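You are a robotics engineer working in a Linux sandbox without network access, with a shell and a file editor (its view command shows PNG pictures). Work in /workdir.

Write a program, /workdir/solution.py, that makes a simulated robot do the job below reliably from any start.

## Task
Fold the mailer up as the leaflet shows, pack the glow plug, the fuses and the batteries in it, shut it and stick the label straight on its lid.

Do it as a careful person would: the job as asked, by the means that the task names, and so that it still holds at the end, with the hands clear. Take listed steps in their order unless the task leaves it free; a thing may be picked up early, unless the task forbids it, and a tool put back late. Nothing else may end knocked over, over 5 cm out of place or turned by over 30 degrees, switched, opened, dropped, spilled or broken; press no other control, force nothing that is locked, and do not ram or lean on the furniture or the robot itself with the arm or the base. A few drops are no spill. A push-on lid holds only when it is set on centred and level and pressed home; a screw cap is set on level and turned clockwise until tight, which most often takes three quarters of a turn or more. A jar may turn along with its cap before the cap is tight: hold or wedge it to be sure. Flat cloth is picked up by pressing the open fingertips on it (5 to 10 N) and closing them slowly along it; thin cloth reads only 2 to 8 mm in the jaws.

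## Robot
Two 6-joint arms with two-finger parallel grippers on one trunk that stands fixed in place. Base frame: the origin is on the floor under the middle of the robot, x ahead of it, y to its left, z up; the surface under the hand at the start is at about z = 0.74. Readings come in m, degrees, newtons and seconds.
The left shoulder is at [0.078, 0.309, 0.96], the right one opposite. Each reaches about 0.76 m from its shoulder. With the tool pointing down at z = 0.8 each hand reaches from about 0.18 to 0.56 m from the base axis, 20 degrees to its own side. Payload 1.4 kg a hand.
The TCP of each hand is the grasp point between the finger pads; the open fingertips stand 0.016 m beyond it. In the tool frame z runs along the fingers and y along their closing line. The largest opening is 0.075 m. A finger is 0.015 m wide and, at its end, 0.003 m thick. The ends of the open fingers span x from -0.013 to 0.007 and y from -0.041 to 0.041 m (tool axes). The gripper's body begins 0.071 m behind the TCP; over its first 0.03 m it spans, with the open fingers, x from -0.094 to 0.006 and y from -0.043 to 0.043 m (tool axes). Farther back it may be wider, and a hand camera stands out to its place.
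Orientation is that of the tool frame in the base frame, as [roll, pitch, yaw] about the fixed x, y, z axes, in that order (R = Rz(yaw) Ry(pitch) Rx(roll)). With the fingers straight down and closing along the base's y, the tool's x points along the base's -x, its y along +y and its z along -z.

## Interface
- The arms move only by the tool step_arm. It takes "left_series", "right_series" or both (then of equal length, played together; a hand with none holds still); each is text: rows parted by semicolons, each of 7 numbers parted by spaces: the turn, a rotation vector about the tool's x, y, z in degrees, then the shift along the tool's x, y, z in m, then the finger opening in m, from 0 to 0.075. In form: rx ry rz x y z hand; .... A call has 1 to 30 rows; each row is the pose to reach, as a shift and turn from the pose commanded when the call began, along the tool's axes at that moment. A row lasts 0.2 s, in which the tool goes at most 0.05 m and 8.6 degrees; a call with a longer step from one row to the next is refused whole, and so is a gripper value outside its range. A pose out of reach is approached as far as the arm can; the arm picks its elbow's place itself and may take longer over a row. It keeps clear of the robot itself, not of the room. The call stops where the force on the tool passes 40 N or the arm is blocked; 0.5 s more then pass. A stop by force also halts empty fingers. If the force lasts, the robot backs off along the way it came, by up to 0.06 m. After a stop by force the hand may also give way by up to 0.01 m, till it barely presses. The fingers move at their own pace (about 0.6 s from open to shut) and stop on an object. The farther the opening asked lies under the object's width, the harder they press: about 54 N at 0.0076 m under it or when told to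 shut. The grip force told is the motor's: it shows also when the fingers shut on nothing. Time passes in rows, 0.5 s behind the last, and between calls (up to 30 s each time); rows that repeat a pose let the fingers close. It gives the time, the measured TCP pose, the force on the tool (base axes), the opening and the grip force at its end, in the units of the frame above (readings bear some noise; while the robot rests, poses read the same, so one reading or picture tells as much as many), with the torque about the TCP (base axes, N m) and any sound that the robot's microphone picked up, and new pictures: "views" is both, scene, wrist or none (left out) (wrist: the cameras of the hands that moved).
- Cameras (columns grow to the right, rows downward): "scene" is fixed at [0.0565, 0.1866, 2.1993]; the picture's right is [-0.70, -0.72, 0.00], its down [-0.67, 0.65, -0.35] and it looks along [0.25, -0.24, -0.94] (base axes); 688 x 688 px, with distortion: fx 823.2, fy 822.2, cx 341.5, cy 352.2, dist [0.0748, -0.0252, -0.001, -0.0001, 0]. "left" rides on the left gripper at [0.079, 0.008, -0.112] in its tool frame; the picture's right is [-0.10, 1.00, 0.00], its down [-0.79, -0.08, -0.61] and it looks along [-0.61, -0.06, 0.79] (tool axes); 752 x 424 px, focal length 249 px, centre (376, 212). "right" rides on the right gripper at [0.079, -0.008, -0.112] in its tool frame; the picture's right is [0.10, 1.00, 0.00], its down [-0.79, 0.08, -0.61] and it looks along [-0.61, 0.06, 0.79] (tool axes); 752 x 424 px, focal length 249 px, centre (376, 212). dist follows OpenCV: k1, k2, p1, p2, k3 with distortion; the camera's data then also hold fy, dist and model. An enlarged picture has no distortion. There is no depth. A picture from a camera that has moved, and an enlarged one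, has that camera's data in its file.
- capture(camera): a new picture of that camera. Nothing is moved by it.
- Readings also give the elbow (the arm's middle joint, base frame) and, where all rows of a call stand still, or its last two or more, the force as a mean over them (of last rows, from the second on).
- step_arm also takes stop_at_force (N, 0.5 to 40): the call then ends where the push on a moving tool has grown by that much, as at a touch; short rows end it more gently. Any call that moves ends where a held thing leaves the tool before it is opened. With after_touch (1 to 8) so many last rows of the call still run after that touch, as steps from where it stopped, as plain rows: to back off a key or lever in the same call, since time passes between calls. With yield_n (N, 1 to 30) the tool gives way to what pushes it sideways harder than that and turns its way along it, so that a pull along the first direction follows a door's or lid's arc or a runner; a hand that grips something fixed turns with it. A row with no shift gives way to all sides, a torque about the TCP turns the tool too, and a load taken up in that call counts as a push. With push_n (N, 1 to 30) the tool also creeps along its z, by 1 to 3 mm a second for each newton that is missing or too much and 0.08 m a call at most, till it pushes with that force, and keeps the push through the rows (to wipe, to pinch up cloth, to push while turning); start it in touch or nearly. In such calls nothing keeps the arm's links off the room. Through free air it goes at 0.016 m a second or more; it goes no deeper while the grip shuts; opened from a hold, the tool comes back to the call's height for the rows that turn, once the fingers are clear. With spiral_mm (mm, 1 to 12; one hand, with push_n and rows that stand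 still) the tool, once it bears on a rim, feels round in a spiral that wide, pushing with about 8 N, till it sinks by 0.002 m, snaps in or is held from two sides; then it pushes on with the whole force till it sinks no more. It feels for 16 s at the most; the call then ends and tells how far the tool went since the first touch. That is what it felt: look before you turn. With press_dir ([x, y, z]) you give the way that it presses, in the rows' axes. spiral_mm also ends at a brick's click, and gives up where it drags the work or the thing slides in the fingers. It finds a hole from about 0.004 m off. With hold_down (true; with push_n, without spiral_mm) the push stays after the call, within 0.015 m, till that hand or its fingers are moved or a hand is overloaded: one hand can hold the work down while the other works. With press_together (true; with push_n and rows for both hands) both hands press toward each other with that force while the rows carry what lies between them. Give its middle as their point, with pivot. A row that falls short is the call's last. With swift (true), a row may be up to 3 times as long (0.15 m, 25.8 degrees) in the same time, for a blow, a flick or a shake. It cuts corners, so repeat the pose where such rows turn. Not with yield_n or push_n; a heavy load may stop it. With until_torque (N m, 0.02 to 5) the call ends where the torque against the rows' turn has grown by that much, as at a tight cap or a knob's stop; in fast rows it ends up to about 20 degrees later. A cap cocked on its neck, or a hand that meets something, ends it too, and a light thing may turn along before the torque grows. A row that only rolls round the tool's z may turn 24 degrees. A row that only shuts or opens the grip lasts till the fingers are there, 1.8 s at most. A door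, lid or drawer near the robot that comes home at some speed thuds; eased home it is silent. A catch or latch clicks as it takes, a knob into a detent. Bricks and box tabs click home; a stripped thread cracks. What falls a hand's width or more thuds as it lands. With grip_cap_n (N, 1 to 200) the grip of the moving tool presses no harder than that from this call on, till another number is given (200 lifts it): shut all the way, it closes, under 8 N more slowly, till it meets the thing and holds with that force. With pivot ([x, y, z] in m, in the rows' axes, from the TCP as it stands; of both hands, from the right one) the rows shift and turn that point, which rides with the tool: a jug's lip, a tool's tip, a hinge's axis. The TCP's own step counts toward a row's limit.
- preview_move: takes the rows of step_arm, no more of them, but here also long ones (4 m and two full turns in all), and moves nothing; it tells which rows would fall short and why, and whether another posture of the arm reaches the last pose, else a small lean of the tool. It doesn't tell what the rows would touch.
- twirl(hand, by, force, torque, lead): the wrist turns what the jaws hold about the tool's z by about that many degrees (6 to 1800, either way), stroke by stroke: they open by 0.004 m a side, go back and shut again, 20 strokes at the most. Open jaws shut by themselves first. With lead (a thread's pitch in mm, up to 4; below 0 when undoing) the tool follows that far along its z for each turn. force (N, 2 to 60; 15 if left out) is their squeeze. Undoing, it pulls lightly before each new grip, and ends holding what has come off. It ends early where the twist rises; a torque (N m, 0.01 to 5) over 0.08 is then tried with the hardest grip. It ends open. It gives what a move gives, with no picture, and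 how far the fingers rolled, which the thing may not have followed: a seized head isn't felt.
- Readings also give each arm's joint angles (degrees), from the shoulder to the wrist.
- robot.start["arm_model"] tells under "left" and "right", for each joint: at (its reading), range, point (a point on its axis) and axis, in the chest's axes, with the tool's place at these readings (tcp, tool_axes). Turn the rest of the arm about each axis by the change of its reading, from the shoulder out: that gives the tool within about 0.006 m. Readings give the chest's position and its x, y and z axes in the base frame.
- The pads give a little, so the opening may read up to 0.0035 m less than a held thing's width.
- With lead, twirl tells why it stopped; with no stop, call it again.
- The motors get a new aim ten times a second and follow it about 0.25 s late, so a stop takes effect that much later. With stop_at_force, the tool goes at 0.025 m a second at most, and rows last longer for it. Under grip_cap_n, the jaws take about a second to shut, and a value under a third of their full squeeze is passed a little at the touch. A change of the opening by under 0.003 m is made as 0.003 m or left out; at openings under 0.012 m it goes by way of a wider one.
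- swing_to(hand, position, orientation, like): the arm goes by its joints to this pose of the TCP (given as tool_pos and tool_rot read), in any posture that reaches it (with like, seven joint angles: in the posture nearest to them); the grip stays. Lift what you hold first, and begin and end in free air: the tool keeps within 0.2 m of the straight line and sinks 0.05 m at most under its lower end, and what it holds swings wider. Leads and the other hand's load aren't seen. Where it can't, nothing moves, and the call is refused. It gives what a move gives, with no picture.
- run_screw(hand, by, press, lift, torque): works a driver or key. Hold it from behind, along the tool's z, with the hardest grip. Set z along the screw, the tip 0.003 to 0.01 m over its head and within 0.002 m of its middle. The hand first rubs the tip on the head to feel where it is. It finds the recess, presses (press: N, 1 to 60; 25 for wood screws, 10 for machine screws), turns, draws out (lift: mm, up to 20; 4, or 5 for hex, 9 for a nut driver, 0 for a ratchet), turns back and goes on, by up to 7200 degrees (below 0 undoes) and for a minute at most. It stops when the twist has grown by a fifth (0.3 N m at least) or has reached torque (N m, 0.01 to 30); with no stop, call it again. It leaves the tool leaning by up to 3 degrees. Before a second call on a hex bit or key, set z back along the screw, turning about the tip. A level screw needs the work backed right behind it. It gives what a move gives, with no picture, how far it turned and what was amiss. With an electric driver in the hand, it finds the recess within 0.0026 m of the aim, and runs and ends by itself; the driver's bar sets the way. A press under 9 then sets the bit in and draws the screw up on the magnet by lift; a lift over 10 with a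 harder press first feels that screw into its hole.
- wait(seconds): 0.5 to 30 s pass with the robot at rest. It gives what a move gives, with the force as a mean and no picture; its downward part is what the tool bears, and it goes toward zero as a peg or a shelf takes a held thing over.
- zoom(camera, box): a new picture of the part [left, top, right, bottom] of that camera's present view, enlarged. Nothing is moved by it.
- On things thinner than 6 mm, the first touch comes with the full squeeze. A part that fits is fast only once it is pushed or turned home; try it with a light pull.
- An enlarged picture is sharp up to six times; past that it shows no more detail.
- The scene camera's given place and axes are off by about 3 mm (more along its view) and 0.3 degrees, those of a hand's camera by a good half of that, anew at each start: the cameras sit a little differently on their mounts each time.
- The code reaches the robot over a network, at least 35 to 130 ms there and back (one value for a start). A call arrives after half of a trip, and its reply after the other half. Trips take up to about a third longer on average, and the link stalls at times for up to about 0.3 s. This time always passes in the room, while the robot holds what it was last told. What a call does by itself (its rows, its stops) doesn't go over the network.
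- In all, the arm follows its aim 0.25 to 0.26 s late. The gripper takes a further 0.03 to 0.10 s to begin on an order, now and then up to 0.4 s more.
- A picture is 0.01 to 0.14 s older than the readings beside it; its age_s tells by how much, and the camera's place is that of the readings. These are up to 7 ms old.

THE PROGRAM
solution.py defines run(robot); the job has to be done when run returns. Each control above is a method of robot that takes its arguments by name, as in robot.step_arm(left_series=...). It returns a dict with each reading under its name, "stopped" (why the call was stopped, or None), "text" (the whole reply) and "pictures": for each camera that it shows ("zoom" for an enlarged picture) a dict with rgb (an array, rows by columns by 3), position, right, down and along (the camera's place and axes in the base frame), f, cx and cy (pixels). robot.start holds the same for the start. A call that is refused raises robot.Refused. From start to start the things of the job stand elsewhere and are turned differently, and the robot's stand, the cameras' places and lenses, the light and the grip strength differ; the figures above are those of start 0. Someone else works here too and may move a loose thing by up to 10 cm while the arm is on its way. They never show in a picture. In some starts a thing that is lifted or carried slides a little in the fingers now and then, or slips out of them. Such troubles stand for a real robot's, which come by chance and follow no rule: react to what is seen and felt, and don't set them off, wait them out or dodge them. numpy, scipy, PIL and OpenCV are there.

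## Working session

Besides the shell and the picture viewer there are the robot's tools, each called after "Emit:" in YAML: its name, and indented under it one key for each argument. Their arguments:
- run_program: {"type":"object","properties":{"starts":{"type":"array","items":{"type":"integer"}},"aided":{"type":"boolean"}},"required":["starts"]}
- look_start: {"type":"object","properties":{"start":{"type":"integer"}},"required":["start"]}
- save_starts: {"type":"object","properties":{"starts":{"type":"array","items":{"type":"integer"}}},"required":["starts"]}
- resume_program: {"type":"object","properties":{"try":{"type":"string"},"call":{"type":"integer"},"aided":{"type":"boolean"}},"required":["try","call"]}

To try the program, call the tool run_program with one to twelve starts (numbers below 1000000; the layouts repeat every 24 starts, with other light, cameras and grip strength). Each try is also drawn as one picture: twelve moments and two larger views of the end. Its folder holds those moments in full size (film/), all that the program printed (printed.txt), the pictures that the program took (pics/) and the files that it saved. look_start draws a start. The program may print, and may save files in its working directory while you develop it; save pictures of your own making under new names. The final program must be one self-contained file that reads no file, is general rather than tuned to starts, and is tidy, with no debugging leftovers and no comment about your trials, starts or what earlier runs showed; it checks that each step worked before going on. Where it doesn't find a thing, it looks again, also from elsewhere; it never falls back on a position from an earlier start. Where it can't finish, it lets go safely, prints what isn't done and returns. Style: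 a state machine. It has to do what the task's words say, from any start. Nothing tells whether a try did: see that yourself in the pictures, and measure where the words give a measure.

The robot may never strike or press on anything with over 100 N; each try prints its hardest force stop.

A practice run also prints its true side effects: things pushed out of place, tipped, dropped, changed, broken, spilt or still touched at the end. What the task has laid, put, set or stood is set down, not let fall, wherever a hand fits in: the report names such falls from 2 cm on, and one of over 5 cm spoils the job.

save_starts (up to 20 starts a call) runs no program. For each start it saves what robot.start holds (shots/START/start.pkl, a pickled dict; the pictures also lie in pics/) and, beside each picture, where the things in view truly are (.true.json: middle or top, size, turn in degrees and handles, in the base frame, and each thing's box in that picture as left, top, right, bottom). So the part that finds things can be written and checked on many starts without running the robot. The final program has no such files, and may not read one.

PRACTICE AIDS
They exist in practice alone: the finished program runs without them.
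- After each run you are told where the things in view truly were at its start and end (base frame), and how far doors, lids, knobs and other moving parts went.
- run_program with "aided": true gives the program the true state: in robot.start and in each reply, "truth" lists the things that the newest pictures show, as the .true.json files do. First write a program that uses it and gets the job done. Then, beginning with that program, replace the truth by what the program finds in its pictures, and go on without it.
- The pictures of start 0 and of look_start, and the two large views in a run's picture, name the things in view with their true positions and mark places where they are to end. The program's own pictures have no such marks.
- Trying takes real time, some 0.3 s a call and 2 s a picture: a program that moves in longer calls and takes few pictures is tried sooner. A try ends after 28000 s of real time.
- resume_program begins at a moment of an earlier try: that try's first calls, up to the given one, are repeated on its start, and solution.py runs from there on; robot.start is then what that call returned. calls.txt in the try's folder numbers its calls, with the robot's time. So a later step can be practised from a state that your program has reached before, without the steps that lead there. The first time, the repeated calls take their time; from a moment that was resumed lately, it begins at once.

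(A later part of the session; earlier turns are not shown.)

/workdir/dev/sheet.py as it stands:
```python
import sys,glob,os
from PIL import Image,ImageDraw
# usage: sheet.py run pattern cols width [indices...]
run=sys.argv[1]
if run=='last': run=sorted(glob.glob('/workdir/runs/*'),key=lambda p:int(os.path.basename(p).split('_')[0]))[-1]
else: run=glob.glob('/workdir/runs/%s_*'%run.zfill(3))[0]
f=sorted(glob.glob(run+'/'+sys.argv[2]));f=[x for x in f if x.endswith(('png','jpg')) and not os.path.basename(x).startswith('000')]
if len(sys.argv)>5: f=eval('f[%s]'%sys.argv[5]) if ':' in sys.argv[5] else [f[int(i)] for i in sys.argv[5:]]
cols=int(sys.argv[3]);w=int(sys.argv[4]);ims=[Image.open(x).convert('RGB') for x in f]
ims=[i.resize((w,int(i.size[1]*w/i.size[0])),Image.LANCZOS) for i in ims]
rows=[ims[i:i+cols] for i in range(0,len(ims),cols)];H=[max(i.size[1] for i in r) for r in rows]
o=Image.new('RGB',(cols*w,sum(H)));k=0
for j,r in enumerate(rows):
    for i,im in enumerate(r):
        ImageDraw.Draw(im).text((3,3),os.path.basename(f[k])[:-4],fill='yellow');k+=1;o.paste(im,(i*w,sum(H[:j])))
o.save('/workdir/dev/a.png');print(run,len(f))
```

```bash
cd /workdir && cut -c1-190 runs/052_start27/log.txt | grep -v -e ' see.* ok ' -e dwell -e spot | head -75
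```

```text
  4.0 -- survey > lay_plan | @459,122,-92 @463,122,-92 t0 c4
  4.0 site [405. 120.] 180.0 ['bending the flap to 42 degrees', 'bending the front to 40 degrees', 'bending the back to 131 degrees', 'bending the front to 142 degrees']
  4.0 site [400. 140.] -90.0 ['bending the right back ear to 150 degrees', 'bending the right front ear to 150 degrees', 'bending the left back ear to 150 degrees', 'bending the left front e
  4.0 move [459.  122.1] -91.9 -> [405. 120.] 180.0
 19.0 slid r [138.5 -78.6   9. ] aim [138.6 -82.4   6.1] F [-0.1  4.4  5. ] l [-48.1 -31.3   4.9] aim [-52.5 -23.4   6.1] F [-1.4 -7.2 11.5] |  @395,90,-125 t0
 20.9 -- move_mailer | @390,89,-126 @396,90,-126 t0 c18
 20.9 move [389.6  89.2] -125.7 -> [405. 120.] 180.0
 31.7 slid r [94.  34.4  9.7] aim [97.6 32.   6.1] F [-2.2  3.2  4.9] l [-102.9   -2.1    5.3] aim [-100.2    2.4    6.1] F [0.2 4.5 5.5] |  @384,112,-151 t0
 33.6   see7 lr FAIL 80/403 d0,0,0
 33.6 -- move_mailer | @378,112,-151 @383,112,-151 t0 c32
 33.6 move [378.5 112.1] -150.9 -> [405. 120.] 180.0
 42.7 slid r [ 51.5 124.6   8.2] aim [ 61.  112.8   6.1] F [3.5 1.8 6.5] l [-66.6 -39.3   5.3] aim [-76.9 -32.    6.1] F [ 7.4 -4.  14.8] |  @413,108,-165 t0
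 44.4 -- move_mailer | @407,106,-166 @414,109,-166 t0 c43
 44.4 move [406.9 106.4] -166.2 -> [405. 120.] 180.0
 55.3 slid r [ 40.5 121.7   9.4] aim [ 46.6 119.7   6.1] F [-4.4  2.7  4.8] l [-26.5 -69.3   6.7] aim [-25.7 -66.8   6.1] F [-1.4  3.4  6.5] |  @410,119,-171 t0
 57.3 -- move_mailer | @404,120,-172 @409,119,-171 t0 c58
 57.3 move [403.8 119.6] -171.8 -> [405. 120.] 180.0
 64.2 slid r [ 14.1 137.1   9.6] aim [ 26.5 135.9   6.1] F [-6.5  1.2  4.6] l [ -0.6 -64.5   6.5] aim [-16.7 -59.3   6.1] F [ 0.4 -1.8 14.9] |  @411,119,-172 t0
 66.0 -- move_mailer | @405,118,-173 @412,119,-172 t0 c68
 66.0 move [405.  118.1] -172.7 -> [405. 120.] 180.0
 73.6 slid r [ 14.1 137.2   9.7] aim [ 24.1 135.8   6.1] F [-6.8  1.9  5.1] l [ -2.9 -64.    6.8] aim [-13.7 -60.6   6.1] F [ 0.7  0.3 14.3] |  @414,118,-174 t0
 75.5 -- move_mailer | @407,118,-174 @414,118,-174 t0 c79
 75.5 move [406.8 118.3] -173.8 -> [405. 120.] 180.0
 84.4 slid r [ 10.2 137.8  10. ] aim [ 22.  136.    6.1] F [-6.   1.9  5.3] l [ -0.4 -63.5   8.5] aim [-10.5 -61.4   6.1] F [ 2.2 -1.2 17.1] |  @414,118,-174 t0
 86.2 -- move_mailer | @406,117,-174 @415,118,-174 t0 c92
 86.2 move [406.4 117.4] -174.2 -> [405. 120.] 180.0
 94.1 slid r [  9.1 138.7  10.3] aim [ 20.7 135.8   6.1] F [-6.   2.6  4.9] l [  0.9 -63.7   9. ] aim [ -9.6 -61.9   6.1] F [ 2.3  0.6 15.4] |  @415,118,-174 t0
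 96.0 -- move_mailer | @407,118,-174 @415,118,-174 t0 c104
 96.0 move [406.7 117.8] -174.2 -> [405. 120.] 180.0
104.9 slid r [ 11.5 139.3  10.2] aim [ 20.7 135.9   6.1] F [-6.2  2.4  5.9] l [ -0.5 -64.2   9.4] aim [ -9.8 -61.8   6.1] F [ 1.9 -0.2 15.7] |  @415,118,-174 t0
106.8 -- move_mailer | @406,118,-174 @416,118,-174 t0 c117
106.8 move [406.  117.9] -174.2 -> [405. 120.] 180.0
117.0 slid r [  9.3 137.8  10.5] aim [ 19.9 136.1   6.1] F [-6.4  2.4  6.9] l [ -0.7 -63.    9.2] aim [-10.4 -61.6   6.1] F [ 2.5  0.7 14.6] |  @416,118,-174 t0
118.8 -- move_mailer | @406,118,-174 @417,118,-174 t0 c132
118.8 move [406.2 118. ] -174.4 -> [405. 120.] 180.0
128.2 slid r [  9.3 138.8  10.5] aim [ 19.6 136.2   6.1] F [-5.8  2.6  6.2] l [ -0.5 -63.4   9.2] aim [ -9.8 -61.6   6.1] F [ 2.2  0.7 15.9] |  @417,118,-174 t0
130.1 -- move_mailer | @406,119,-174 @417,118,-174 t0 c146
130.1 move [405.9 118.5] -174.4 -> [405. 120.] 180.0
139.0 slid r [  8.7 136.9  10.9] aim [ 19.3 136.5   6.1] F [-6.7  1.2  6.5] l [  0.1 -63.3   9.1] aim [-10.  -61.3   6.1] F [ 1.9 -0.9 16.2] |  @417,118,-174 t0
140.8 -- move_mailer | @405,118,-174 @417,118,-175 t0 c159
140.8 move [404.8 118.4] -174.3 -> [405. 120.] 180.0
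147.8 slid r [  7.8 137.5  10.9] aim [ 18.9 136.5   6.1] F [-5.2  1.8  6.2] l [  1.9 -64.6   8.7] aim [-10.6 -61.3   6.1] F [ 1.3  0.1 15.5] |  @417,118,-175 t0
149.7 -- move_mailer | @406,118,-174 @418,118,-175 t0 c170
149.7 move [405.6 118.2] -174.5 -> [405. 120.] 180.0
156.8 slid r [  9.5 138.4  10.6] aim [ 18.9 136.5   6.1] F [-6.   1.1  4.8] l [  2.  -64.9   8.5] aim [ -9.7 -61.5   6.1] F [ 0.2  1.6 12.5] |  @418,118,-175 t0
158.8 -- move_mailer | @405,118,-175 @419,118,-175 t0 c181
158.8 move [405.5 118.3] -174.6 -> [405. 120.] 180.0
167.8 slid r [ 11.2 140.   10.1] aim [ 18.5 136.4   6.1] F [-5.   2.5  6.2] l [  1.4 -64.7   8.5] aim [ -9.9 -61.5   6.1] F [ 2.1  0.5 14.9] |  @419,118,-175 t0
169.7 -- move_mailer | @405,118,-175 @419,118,-175 t0 c194
169.7 move [405.5 118.1] -174.6 -> [405. 120.] 180.0
178.3 slid r [  7.7 136.3  11.3] aim [ 18.4 136.4   6.1] F [-4.8  2.5  6.8] l [  0.3 -63.6   9.8] aim [ -9.9 -61.6   6.1] F [ 0.3  0.4 15.4] |  @419,118,-175 t0
180.3 -- move_mailer | @406,119,-175 @420,118,-175 t0 c207
180.3 move [406.3 118.6] -174.7 -> [405. 120.] 180.0
187.3 slid r [  8.1 136.2  11.4] aim [ 18.4 136.8   6.1] F [-5.2  2.   4.9] l [ -0.2 -62.   10.7] aim [ -9.  -61.3   6.1] F [ 0.5  0.3 13.5] |  @420,118,-175 t0
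189.4 -- move_mailer | @406,118,-175 @420,118,-175 t0 c218
189.4 move [405.6 118.4] -174.8 -> [405. 120.] 180.0
196.4 slid r [  7.7 137.3  11.3] aim [ 17.8 136.8   6.1] F [-5.7  0.9  5.6] l [ -0.9 -63.4  10.9] aim [ -9.2 -61.4   6.1] F [ 3.   0.4 16.6] |  @420,118,-175 t0
198.3 -- move_mailer | @406,119,-175 @421,117,-175 t0 c229
198.3 move [405.8 118.6] -174.9 -> [405. 120.] 180.0
206.1 slid r [  9.4 136.5  11.2] aim [ 18.  136.4   6.1] F [-4.7  1.6  6.6] l [  0.2 -63.3  10.7] aim [ -8.5 -61.8   6.1] F [ 0.2  0.1 12.8] |  @421,117,-175 t0
207.9 -- move_mailer | @406,118,-175 @421,117,-175 t0 c241
213.9 hold l [ 42.4 164.2   7. ] aim [ 35.  165.    4.2] F [ 0.2 -6.2 23.6] |  @421,117,-175 t0
216.5 touch flap [ 4.3 -2.8  1.5] F [ 3.8 13.9  3.6]
216.5    !hands 22 row 4/5
218.1    stroke 34/42 off 1 push 6.0 out 0.0 r [ 38.3 268.6  31. ] aim [ 39.3 264.6  37.1] F [-0.1 13.2  0.9] | fl=33 @421,117,-175 t0
222.0 -- raise_walls | fl=13(14) @408,117,-175 @421,117,-175 t0 c253
228.7 hold r [44.2 32.7  7.2] aim [35.  35.   4.5] F [-0.8  6.8 25.2] |  @421,117,-175 t0
231.2 touch front [3.5 5.3 1.4] F [  3.5 -12.5   3.7]
233.4    stroke 40/40 off 1 push 6.5 out 0.0 l [ 38.1 -99.3  38.2] aim [ 38.5 -99.8  39. ] F [  0.8 -12.9   2.8] | fr=39 @421,117,-175 t0
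237.7 -- raise_walls | fr=15(15) @409,117,-175 @421,118,-175 t0 c265
244.6 hold l [  2.3 -45.9   5.1] aim [  0.  -46.    5.1] F [ 2.6 -4.  11.5] | fr=15 fl=14 @421,116,-175 t0
247.2 touch back [0.4 4.9 2.3] F [-3.2  4.6  1.5]
250.6    stroke 60/60 off 7 push 1.3 out 0.0 r [ 50.9 125.9 202.6] aim [ 52.5 123.7 196. ] F [3.4 5.  0.9] | fr=29 ba=23 li=16 fl=16 Rou=4 Lou=4 @421,121,-175 t29
252.8    stroke 99/100 off 12 push 1.7 out -1.0 r [ 56.3 -10.1 182.2] aim [ 52.5 -17.6 191.6] F [ 4.9  6.  -0.2] | fr=61 ba=40 li=8 fl=16 Rou=4 Lou=2 @419,141,-176 t61
254.6    stroke 125/131 off 34 push 1.7 out 0.5 r [  52.  -116.8  163.6] aim [  52.5 -105.5  124.7] F [3.8 6.  7.2] | fr=105 ba=26 li=-26 fl=5 @417,179,-178 t105
```

```bash
cd /workdir && grep -h -e ' rolled ' -e ' squeezed ' -e ' slid ' -e ' up [lr]' -e click runs/03[4-9]*/log.txt | cut -c1-200 | sed -E 's/ (RF|RB|LF|LB|fl)=[0-9]*//g' | tail -24; grep -A12 ' rolled r' runs/052_start44/log.txt | grep -e TEXT | head
```

```text
365.4 rolled l [-92.8  -2.5  29.7] aim [-88.5   0.   20. ] F [-4.  -1.3  8.4] w 18.3 | Rou=90 Rto=93 Rin=86 Lou=90 Lto=87 Lin=75 @427,0,-91 t0
366.9 squeezed l [-92.8  -2.5  29.7] aim [-88.5   0.   20. ] F [-2.8 -0.1  6.8] w 18.3 | Rou=90 Rto=93 Rin=86 Lou=90 Lto=87 Lin=76 @427,1,-91 t0
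369.8 up l [-84.3   5.9 112.4] aim [-88.5  -0.  110. ] F [ 0.9 -0.3 -2. ] w 40.2 | Rou=90 Rto=93 Rin=86 Lto=49 Lin=39 @427,1,-91 t0
370.4 rolled l [-91.9  -2.9  22.6] aim [-86.    0.   17.4] F [-3.7 -4.7 11.7] w 19.9 | Rou=90 Rto=93 Rin=86 Lou=90 Lto=83 Lin=81 @427,1,-91 t0
371.9 squeezed l [-97.7  -0.1  25. ] aim [-91.9  -2.9  22.6] F [-0.2  0.3 -2.7] w 9.0 | Rou=90 Rto=93 Rin=86 Lou=90 Lto=69 Lin=111 @429,0,-91 t0
374.4 up l [-90.5   7.   84.2] aim [-91.9  -2.9  80. ] F [-0.4  0.4 -0.7] w 30.8 | Rou=90 Rto=93 Rin=86 Lto=53 Lin=58 @429,1,-91 t0
364.6 rolled l [-92.1  -3.1  24.7] aim [-86.    0.   17.4] F [-4.5 -4.8 13.5] w 21.1 | Rou=90 Rto=94 Rin=86 Lou=90 Lto=92 Lin=69 @427,0,-91 t0
366.0 squeezed l [-94.4  -1.2  27.5] aim [-92.1  -3.1  24.7] F [-3.3 -0.6  0.5] w 16.4 | Rou=90 Rto=94 Rin=86 Lou=90 Lto=77 Lin=90 @428,0,-91 t0
368.7 up l [-89.2   6.  114.3] aim [-94.4  -1.2 110. ] F [ 0.3 -0.6 -0.8] w 38.2 | Rou=90 Rto=94 Rin=86 Lto=50 Lin=44 @428,2,-91 t0
364.3 rolled l [-92.4  -0.8  24. ] aim [-84.2   0.   20.2] F [-1.8 -3.5  5.9] w 28.9 | Rou=90 Rto=93 Rin=86 Lou=90 Lto=99 Lin=59 @427,0,-90 t0
369.1 squeezed l [-103.    -1.3   24.9] aim [-92.4  -0.8  24. ] F [4.  2.5 0.1] w 9.7 | Rou=90 Rto=93 Rin=86 Lou=90 Lto=65 Lin=115 @427,5,-90 t0
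373.0 TEXT heard: click, click
373.0 slid l [-104.7   -2.     9.9] aim [-102.2   -2.6   17.9] F [ 0.7 -0.2 19.2] w 9.4 | Rou=90 Rto=93 Rin=86 Lou=90 Lto=81 Lin=100 @427,5,-90 t0
364.3 rolled l [-92.9  -2.1  25. ] aim [-84.2   0.   20.2] F [-4.1 -3.7  8.2] w 28.1 | Rou=90 Rto=94 Rin=86 Lou=90 Lto=99 Lin=59 @427,0,-90 t0
367.2 squeezed l [-98.7  -2.   25.8] aim [-92.9  -2.1  25. ] F [-4.1 -4.3  2.9] w 9.0 | Rou=90 Rto=94 Rin=86 Lou=90 Lto=74 Lin=106 @427,1,-91 t0
369.3 TEXT heard: click, click
369.3 slid l [-101.1   -1.9   15.1] aim [-98.7  -2.   23.8] F [ 0.4  0.1 17.2] w 9.4 | Rou=90 Rto=94 Rin=86 Lou=90 Lto=81 Lin=99 @427,1,-91 t0
373.0 up l [-97.7   5.1  83.2] aim [-101.1   -1.9   80. ] F [-0.3 -0.2 -1.2] w 31.2 | Rou=90 Rto=94 Rin=86 Lou=90 Lto=81 Lin=98 @427,1,-91 t0
```

```bash
cd /workdir && awk '$1>49 && $1<76' runs/052_start44/log.txt | cut -c1-190; echo; awk '$1>254 && $1<330' runs/052_start27/log.txt | cut -c1-170 | grep -v spot | head -20
```

```text
 49.3   see7 lr ok 526/53 d2,4,0
 49.3 -- raise_walls | fr=11(12) @430,40,170 @431,35,170 t0 c39
 53.5   see8 lr ok 651/35 d-1,-1,0
 56.6 hold l [  5.1 -47.1   1.3] aim [  0.  -46.    5.1] F [ 5.3 -2.6 13.2] | fr=12 fl=18 @431,35,170 t0
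 59.6 touch back [ 6.  11.2  3.6] F [-2.3  9.8  7.5]
 63.0    stroke 60/60 off 2 push 1.3 out 0.0 r [ 53.4 122.  192.3] aim [ 52.5 120.6 190.7] F [3.  3.2 1.7] | fr=19 ba=36 li=14 fl=20 Rou=4 Lou=4 @432,38,170 t19
 65.3    stroke 100/100 off 4 push 1.6 out -0.3 r [ 53.  -14.8 182.4] aim [ 52.5 -16.6 185.6] F [2.5 4.2 0. ] | fr=14 ba=98 li=10 fl=20 Rou=2 Lou=2 @431,35,170 t10
 67.1    stroke 131/131 off 9 push 1.4 out 0.4 r [ 53.6 -94.4 115.5] aim [  52.5 -101.6  120.1] F [3.1 6.4 1.3] | fr=14 ba=136 li=8 fl=13 Rou=2 Lou=2 @431,35,170 t9
 70.7    dwell r [ 53.5 -95.1 116.1] aim [  52.5 -101.6  120.1] F [3.  7.4 1.5] | fr=14 ba=136 li=8 fl=13 Rou=2 Lou=2 @431,35,170 t10
 75.4   see9 lr ok 504/13 d-0,-1,-0 ba=74(74) fl=16(15)
 75.4 -- raise_walls | ba=74(74) @429,39,170 @431,34,170 t0 c54
 75.4 drag batteries [476.7 240.7] [541. 302.] [126]

254.6    stroke 125/131 off 34 push 1.7 out 0.5 r [  52.  -116.8  163.6] aim [  52.5 -105.5  124.7] F [3.8 6.  7.2] | fr=105 ba=26 li=-26 fl=5 @417,179,-178 t105
258.2    dwell r [  51.9 -118.6  162.8] aim [  52.5 -105.5  124.7] F [4.8 5.9 6.9] | fr=106 ba=25 li=-27 fl=5 @417,180,-178 t106
262.9   see48 lr FAIL 157/210 d0,0,0 fr=14(46) ba=71(16) li=1(-10)
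262.9   see49 lr FAIL 27/402 d0,0,0 fr=16(46) ba=100(16) li=-0(-10)
262.9   see50 lr FAIL 131/169 d0,0,0 fr=15(46) ba=95(16) li=1(-10)
262.9   see51 lr FAIL 154/212 d0,0,0 fr=13(46) ba=69(16) li=1(-10)
262.9 TROUBLE raise_walls the mailer is not to be seen
262.9 -- raise_walls > recover | fr=15(46) ba=68(16) li=0(-10) @410,118,-176 @419,123,-178 t47 c281
275.0   see52 lr ok 602/110 d0,-17,-3 fr=51(47) ba=-4() li=2(-10) fl=8(12)
275.0 -- recover | fr=51(47) ba=-4 li=2(-10) fl=8(12) @410,100,-178 @420,102,-178 t5 c290
282.0   see53 lr ok 455/81 d1,-3,-0 fr=52(47) ba=-3(12) li=1(-10)
285.0 hold r [44.7 38.8 -1.6] aim [35.  35.   4.5] F [ 0.2  5.4 24.5] | fr=47 ba=12 li=-11 @419,103,-178 t0
287.4 touch front [0.7 1.3 1. ] F [-2.9 -1.2 -0.9]
289.1    stroke 103/100 off 4 push 5.0 out 0.0 l [ 39.  -50.7  39.4] aim [ 35.  -52.8  41.1] F [-2.9 -3.  -1.8] | fr=108 ba=12 li=-11 @419,103,-178 t0
290.3    stroke 124/125 off 4 push 4.5 out 0.2 l [ 38.5 -37.6  32.8] aim [ 35.  -35.7  34.7] F [ 0.2 -4.6  3.1] | fr=126 ba=12 li=-11 @419,103,-178 t0
291.2    stroke 137/142 off 4 push 4.6 out 0.8 l [ 38.6 -30.5  27.7] aim [ 35.  -26.3  26.4] F [ 1.6 -5.9  6.7] | fr=136 ba=12 li=-11 RF=-3 LF=-3 @419,103,-178 t0
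292.0    stroke 139/142 off 4 push 5.4 out 1.2 l [ 38.7 -29.7  26.7] aim [ 35.  -26.3  26.4] F [-0.2 -6.4  6.2] | fr=138 ba=12 li=-11 RF=-6 LF=-6 @419,103,-178 t0
292.8    stroke 140/142 off 4 push 5.9 out 1.6 l [ 38.4 -29.   26.1] aim [ 35.  -26.3  26.4] F [-0.2 -5.7  6.8] | fr=139 ba=12 li=-11 RF=-8 LF=-8 @419,103,-178 t0
296.3    dwell l [ 38.4 -28.6  25.7] aim [ 35.  -26.3  26.4] F [-0.2 -7.1  6. ] | fr=140 ba=12 li=-11 RF=-11 LF=-11 @419,103,-178 t0
300.8   see54 lr ok 431/59 d1,-1,-0 fr=86(81) ba=1(12) li=-3(-11)
```

```bash
cd /workdir && awk '$1>185 && $1<252' runs/052_start44/log.txt | cut -c1-170; awk '$1>334 && $1<373' runs/052_start44/log.txt | grep -e see | cut -c1-170; ls runs/052_start44/pics | grep zoom | tr '\n' ' '
```

```text
185.9   see15 lr ok 497/36 d5,3,0
185.9 -- move_mailer | @425,39,-91 @424,29,-92 t0 c128
190.6   see16 lr ok 725/104 d-1,1,-0 ba=66(66)
193.8 hold l [-43.1 -14.    3.2] aim [-35.   -2.    6.5] F [-1.9 -7.4 18.7] | fr=81 ba=66 @424,29,-92 t0
196.3 touch right back ear [ 0.5 -2.1 -4.3] F [-0.3  5.8 -1.5]
198.2    stroke 75/60 off 23 push 1.8 out 0.0 r [111.7  17.   22.6] aim [113.9  40.8  33.2] F [ 1.2  1.3 -2.6] | fr=81 ba=67 RB=63 @426,29,-92 t0
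201.8    dwell r [110.5  29.1  27.7] aim [113.9  40.8  33.2] F [ 1.8  2.9 -2. ] | fr=81 ba=58 RB=63 @431,30,-90 t0
205.7   see17 lr ok 702/49 d7,-1,3 ba=56(56) RB=31(33)
205.7 -- fold_ears | ba=56(56) RB=31(33) @431,39,-88 @433,30,-89 t0 c141
208.6   see18 lr ok 694/50 d-1,0,0
211.8 hold l [-43.  -13.2   3.7] aim [-35.   -2.    6.5] F [-4.2 -4.4 18.7] | fr=81 ba=56 RB=33 @434,30,-89 t0
214.3 touch right back ear [-0.6 -4.1 -3.9] F [-0.3  5.1 -1.7]
215.6    stroke 73/60 off 18 push 1.8 out 0.0 r [109.9  28.5  27.8] aim [113.7  47.3  35.7] F [ 1.6  2.9 -1.7] | fr=81 ba=59 RB=67 @434,30,-89 t0
217.1    stroke 103/100 off 10 push 0.8 out -1.0 r [86.8 32.2 33.9] aim [89.2 40.1 40.5] F [ 1.1 -0.3 -2.9] | fr=81 ba=52 RB=99 @434,30,-89 t0
218.3    stroke 121/125 off 3 push 0.5 out -1.6 r [76.5 45.4 37.5] aim [72.9 44.  37.9] F [ 2.4 -4.1  1.8] | fr=81 ba=52 RB=119 @434,30,-89 t0
219.7    stroke 149/150 off 4 push 0.9 out -1.0 r [64.5 54.8 33. ] aim [61.3 52.7 32.1] F [ 3.1 -4.1  2.4] | fr=81 ba=52 RB=146 @434,30,-89 t0
223.2    dwell r [64.6 54.9 32.9] aim [61.3 52.7 32.1] F [ 2.9 -4.1  0.9] | fr=81 ba=52 RB=146 @434,30,-89 t0
227.6   see19 lr ok 660/33 d0,-0,-0
227.6 -- fold_ears | RB=81(84) @430,39,-88 @436,29,-89 t0 c157
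231.2   see20 lr ok 858/78 d-0,1,0
234.6 hold l [-41.9 -12.9   4.1] aim [-35.   -2.    6.5] F [-3.2 -2.7 20.1] | fr=81 ba=56 @436,29,-89 t0
237.1 touch right front ear [-0.8  0.7  0.2] F [ 0.9 -4.2  1.4]
239.0    stroke 60/60 off 4 push 1.8 out 0.0 r [114.8 -35.5  33.5] aim [117.6 -32.7  32.4] F [ 2.1 -3.9 -0.7] | fr=91 ba=56 RF=53 RB=84 @436,29,-89 t0
240.4    stroke 97/100 off 4 push 1.6 out 0.7 r [ 90.7 -26.3  34.9] aim [ 89.1 -22.4  33.9] F [1.5 2.3 0.5] | fr=89 ba=56 RF=98 RB=84 @436,29,-89 t0
241.7    stroke 137/125 off 5 push 1.8 out 1.5 r [ 69.7 -21.9  37.1] aim [ 77.1 -23.4  33.7] F [-0.4  3.7 -0.9] | fr=80 ba=56 RF=134 RB=84 @436,29,-89 t0
243.0    stroke 155/150 off 2 push 1.1 out 0.7 r [ 60.2 -30.8  33.6] aim [ 64.3 -29.3  32.9] F [-1.   2.7  0.1] | fr=72 ba=56 RF=151 RB=84 @436,29,-89 t0
246.6    dwell r [ 60.3 -30.4  33.6] aim [ 64.3 -29.3  32.9] F [-1.3  3.2 -0.2] | fr=71 ba=56 RF=151 RB=84 @436,28,-89 t0
250.8   see21 lr ok 701/55 d1,-1,-0 fr=82(70) RF=89(86)
250.8 -- fold_ears | fr=82(70) RF=89(86) @432,38,-88 @437,28,-89 t0 c173
340.1   see30 lr ok 537/118 d1,0,-0 fl=14()
344.3   see31 lr ok 521/58 d3,-0,0 fr=82(82) fl=16()
348.0   see32 lr ok 582/71 d-1,1,0 fr=78(81) Rin=4(8)
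352.1   see33 lr ok 478/70 d-0,-0,0 fr=93(92) li=-4(-1) fl=17()
372.0   see34 lr ok 307/171 d-3,-1,0 fr=86() ba=85() RF=90(86) RB=90(84) Rou=90(59) Rto=87(38) Rin=91(70)
005_zoom.json 005_zoom.png 008_zoom.json 008_zoom.png 018_zoom.json 018_zoom.png 032_zoom.json 032_zoom.png 047_zoom.json 047_zoom.png 066_zoom.json 066_zoom.png 078_zoom.json 078_zoom.png 087_zoom.json 087_zoom.png 110_zoom.json 110_zoom.png 123_zoom.json 123_zoom.png 139_zoom.json 139_zoom.png 155_zoom.json 155_zoom.png 169_zoom.json 169_zoom.png 187_zoom.json 187_zoom.png 205_zoom.json 205_zoom.png 223_zoom.json 223_zoom.png 240_zoom.json 240_zoom.png 253_zoom.json 253_zoom.png 267_zoom.json 267_zoom.png 291_zoom.json 291_zoom.png 301_zoom.json 301_zoom.png 312_zoom.json 312_zoom.png 322_zoom.json 322_zoom.png 328_zoom.json 328_zoom.png 339_zoom.json 339_zoom.png 345_zoom.json 345_zoom.png 355_zoom.json 355_zoom.png 361_zoom.json 361_zoom.png 371_zoom.json 371_zoom.png 381_zoom.json 381_zoom.png 391_zoom.json 391_zoom.png 402_zoom.json 402_zoom.png 408_zoom.json 408_zoom.png 418_zoom.json 418_zoom.png 428_zoom.json 428_zoom.png 434_zoom.json 434_zoom.png 444_zoom.json 444_zoom.png 454_zoom.json 454_zoom.png 
```

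```bash
cd /workdir && awk '$1>258 && $1<292' runs/052_start44/log.txt | grep -e stroke -e hold | cut -c1-170; for f in runs/0[23]*/log.txt; do grep -H -A2 'touch right back ear' $f | grep '/60' | cut -c6-170; done | tail -5; python3 dev/sheet.py 52_start44 'pics/1[0-6]*zoom.png' 3 1200; ls -t dev/a.png
```

```text
258.8 hold r [ 38.7 -12.    9.2] aim [35.  -2.   6.5] F [ 3.1 -7.5 17.9] | fr=70 ba=56 RF=86 RB=84 @438,28,-89 t0
263.5    stroke 75/60 off 18 push 1.8 out 0.0 l [-109.3   28.2   29.8] aim [-113.7   47.8   35.9] F [-0.7  1.4 -1.6] | fr=70 ba=71 RF=86 RB=84 LB=72 @438,28,-89 t0
264.9    stroke 104/100 off 4 push 0.8 out -1.0 l [-86.   36.7  39.4] aim [-89.3  40.7  40.8] F [-0.3 -0.7 -1.4] | fr=70 ba=64 RF=86 RB=84 LB=106 @438,28,-89 t0
266.1    stroke 121/125 off 4 push 0.3 out -1.6 l [-77.1  45.9  36.6] aim [-72.9  44.5  38.1] F [-2.2 -2.3  0.1] | fr=70 ba=62 RF=86 RB=84 LB=124 @439,28,-89 t0
267.4    stroke 149/150 off 2 push 0.8 out -0.8 l [-63.   53.7  32.5] aim [-61.2  53.2  32.1] F [-2.6 -3.8  1.7] | fr=70 ba=58 RF=86 RB=84 LB=152 @439,28,-89 t0
282.4 hold r [38.7 -8.1 10.9] aim [35.  -2.   6.5] F [ 2.6 -3.2 19.9] | fr=70 ba=59 RF=86 RB=84 @443,31,-89 t0
286.8    stroke 61/60 off 4 push 1.8 out 0.0 l [-114.6  -35.4   33.4] aim [-117.6  -32.6   32.3] F [-2.3 -3.9 -0.3] | fr=90 ba=59 RF=86 RB=84 LF=53 LB=87 @443,32,-89 t0
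288.2    stroke 101/100 off 3 push 1.5 out 0.8 l [-88.6 -24.7  34. ] aim [-89.2 -22.2  33.8] F [-0.2  3.3 -0.3] | fr=88 ba=59 RF=86 RB=83 LF=98 LB=87 @443,32,-89 t0
289.4    stroke 128/125 off 2 push 1.3 out 1.3 l [-75.2 -22.5  35.6] aim [-77.2 -23.3  33.6] F [-0.1  3.3  0.4] | fr=85 ba=59 RF=86 RB=83 LF=129 LB=87 @443,32,-89 t0
290.7    stroke 156/150 off 1 push 1.1 out 1.0 l [-60.2 -31.7  33.4] aim [-64.3 -29.1  32.8] F [ 1.9  3.6 -1.1] | fr=72 ba=59 RF=86 RB=83 LF=149 LB=87 @443,32,-89 t0
025_start44/log.txt-135.0    stroke 76/60 off 22 push 1.8 out 0.0 r [110.8  17.3  25. ] aim [113.9  41.2  33.3] F [ 0.8  1.5 -1.4] | fr=76 ba=72 Rfrea=-1 Rbaea=70 Lf
025_start44/log.txt-152.0    stroke 74/60 off 15 push 1.8 out 0.0 r [110.5  24.   28.3] aim [113.9  41.4  33.5] F [ 1.1  1.5 -2.6] | fr=76 ba=67 Rfrea=-1 Rbaea=71 Lf
dev/a.pngTraceback (most recent call last):
  File "/workdir/dev/sheet.py", line 6, in <module>
    else: run=glob.glob('/workdir/runs/%s_*'%run.zfill(3))[0]
              ~~~~~~~~~~~~~~~~~~~~~~~~~~~~~~~~~~~~~~~~~~~~^^^
IndexError: list index out of range
```

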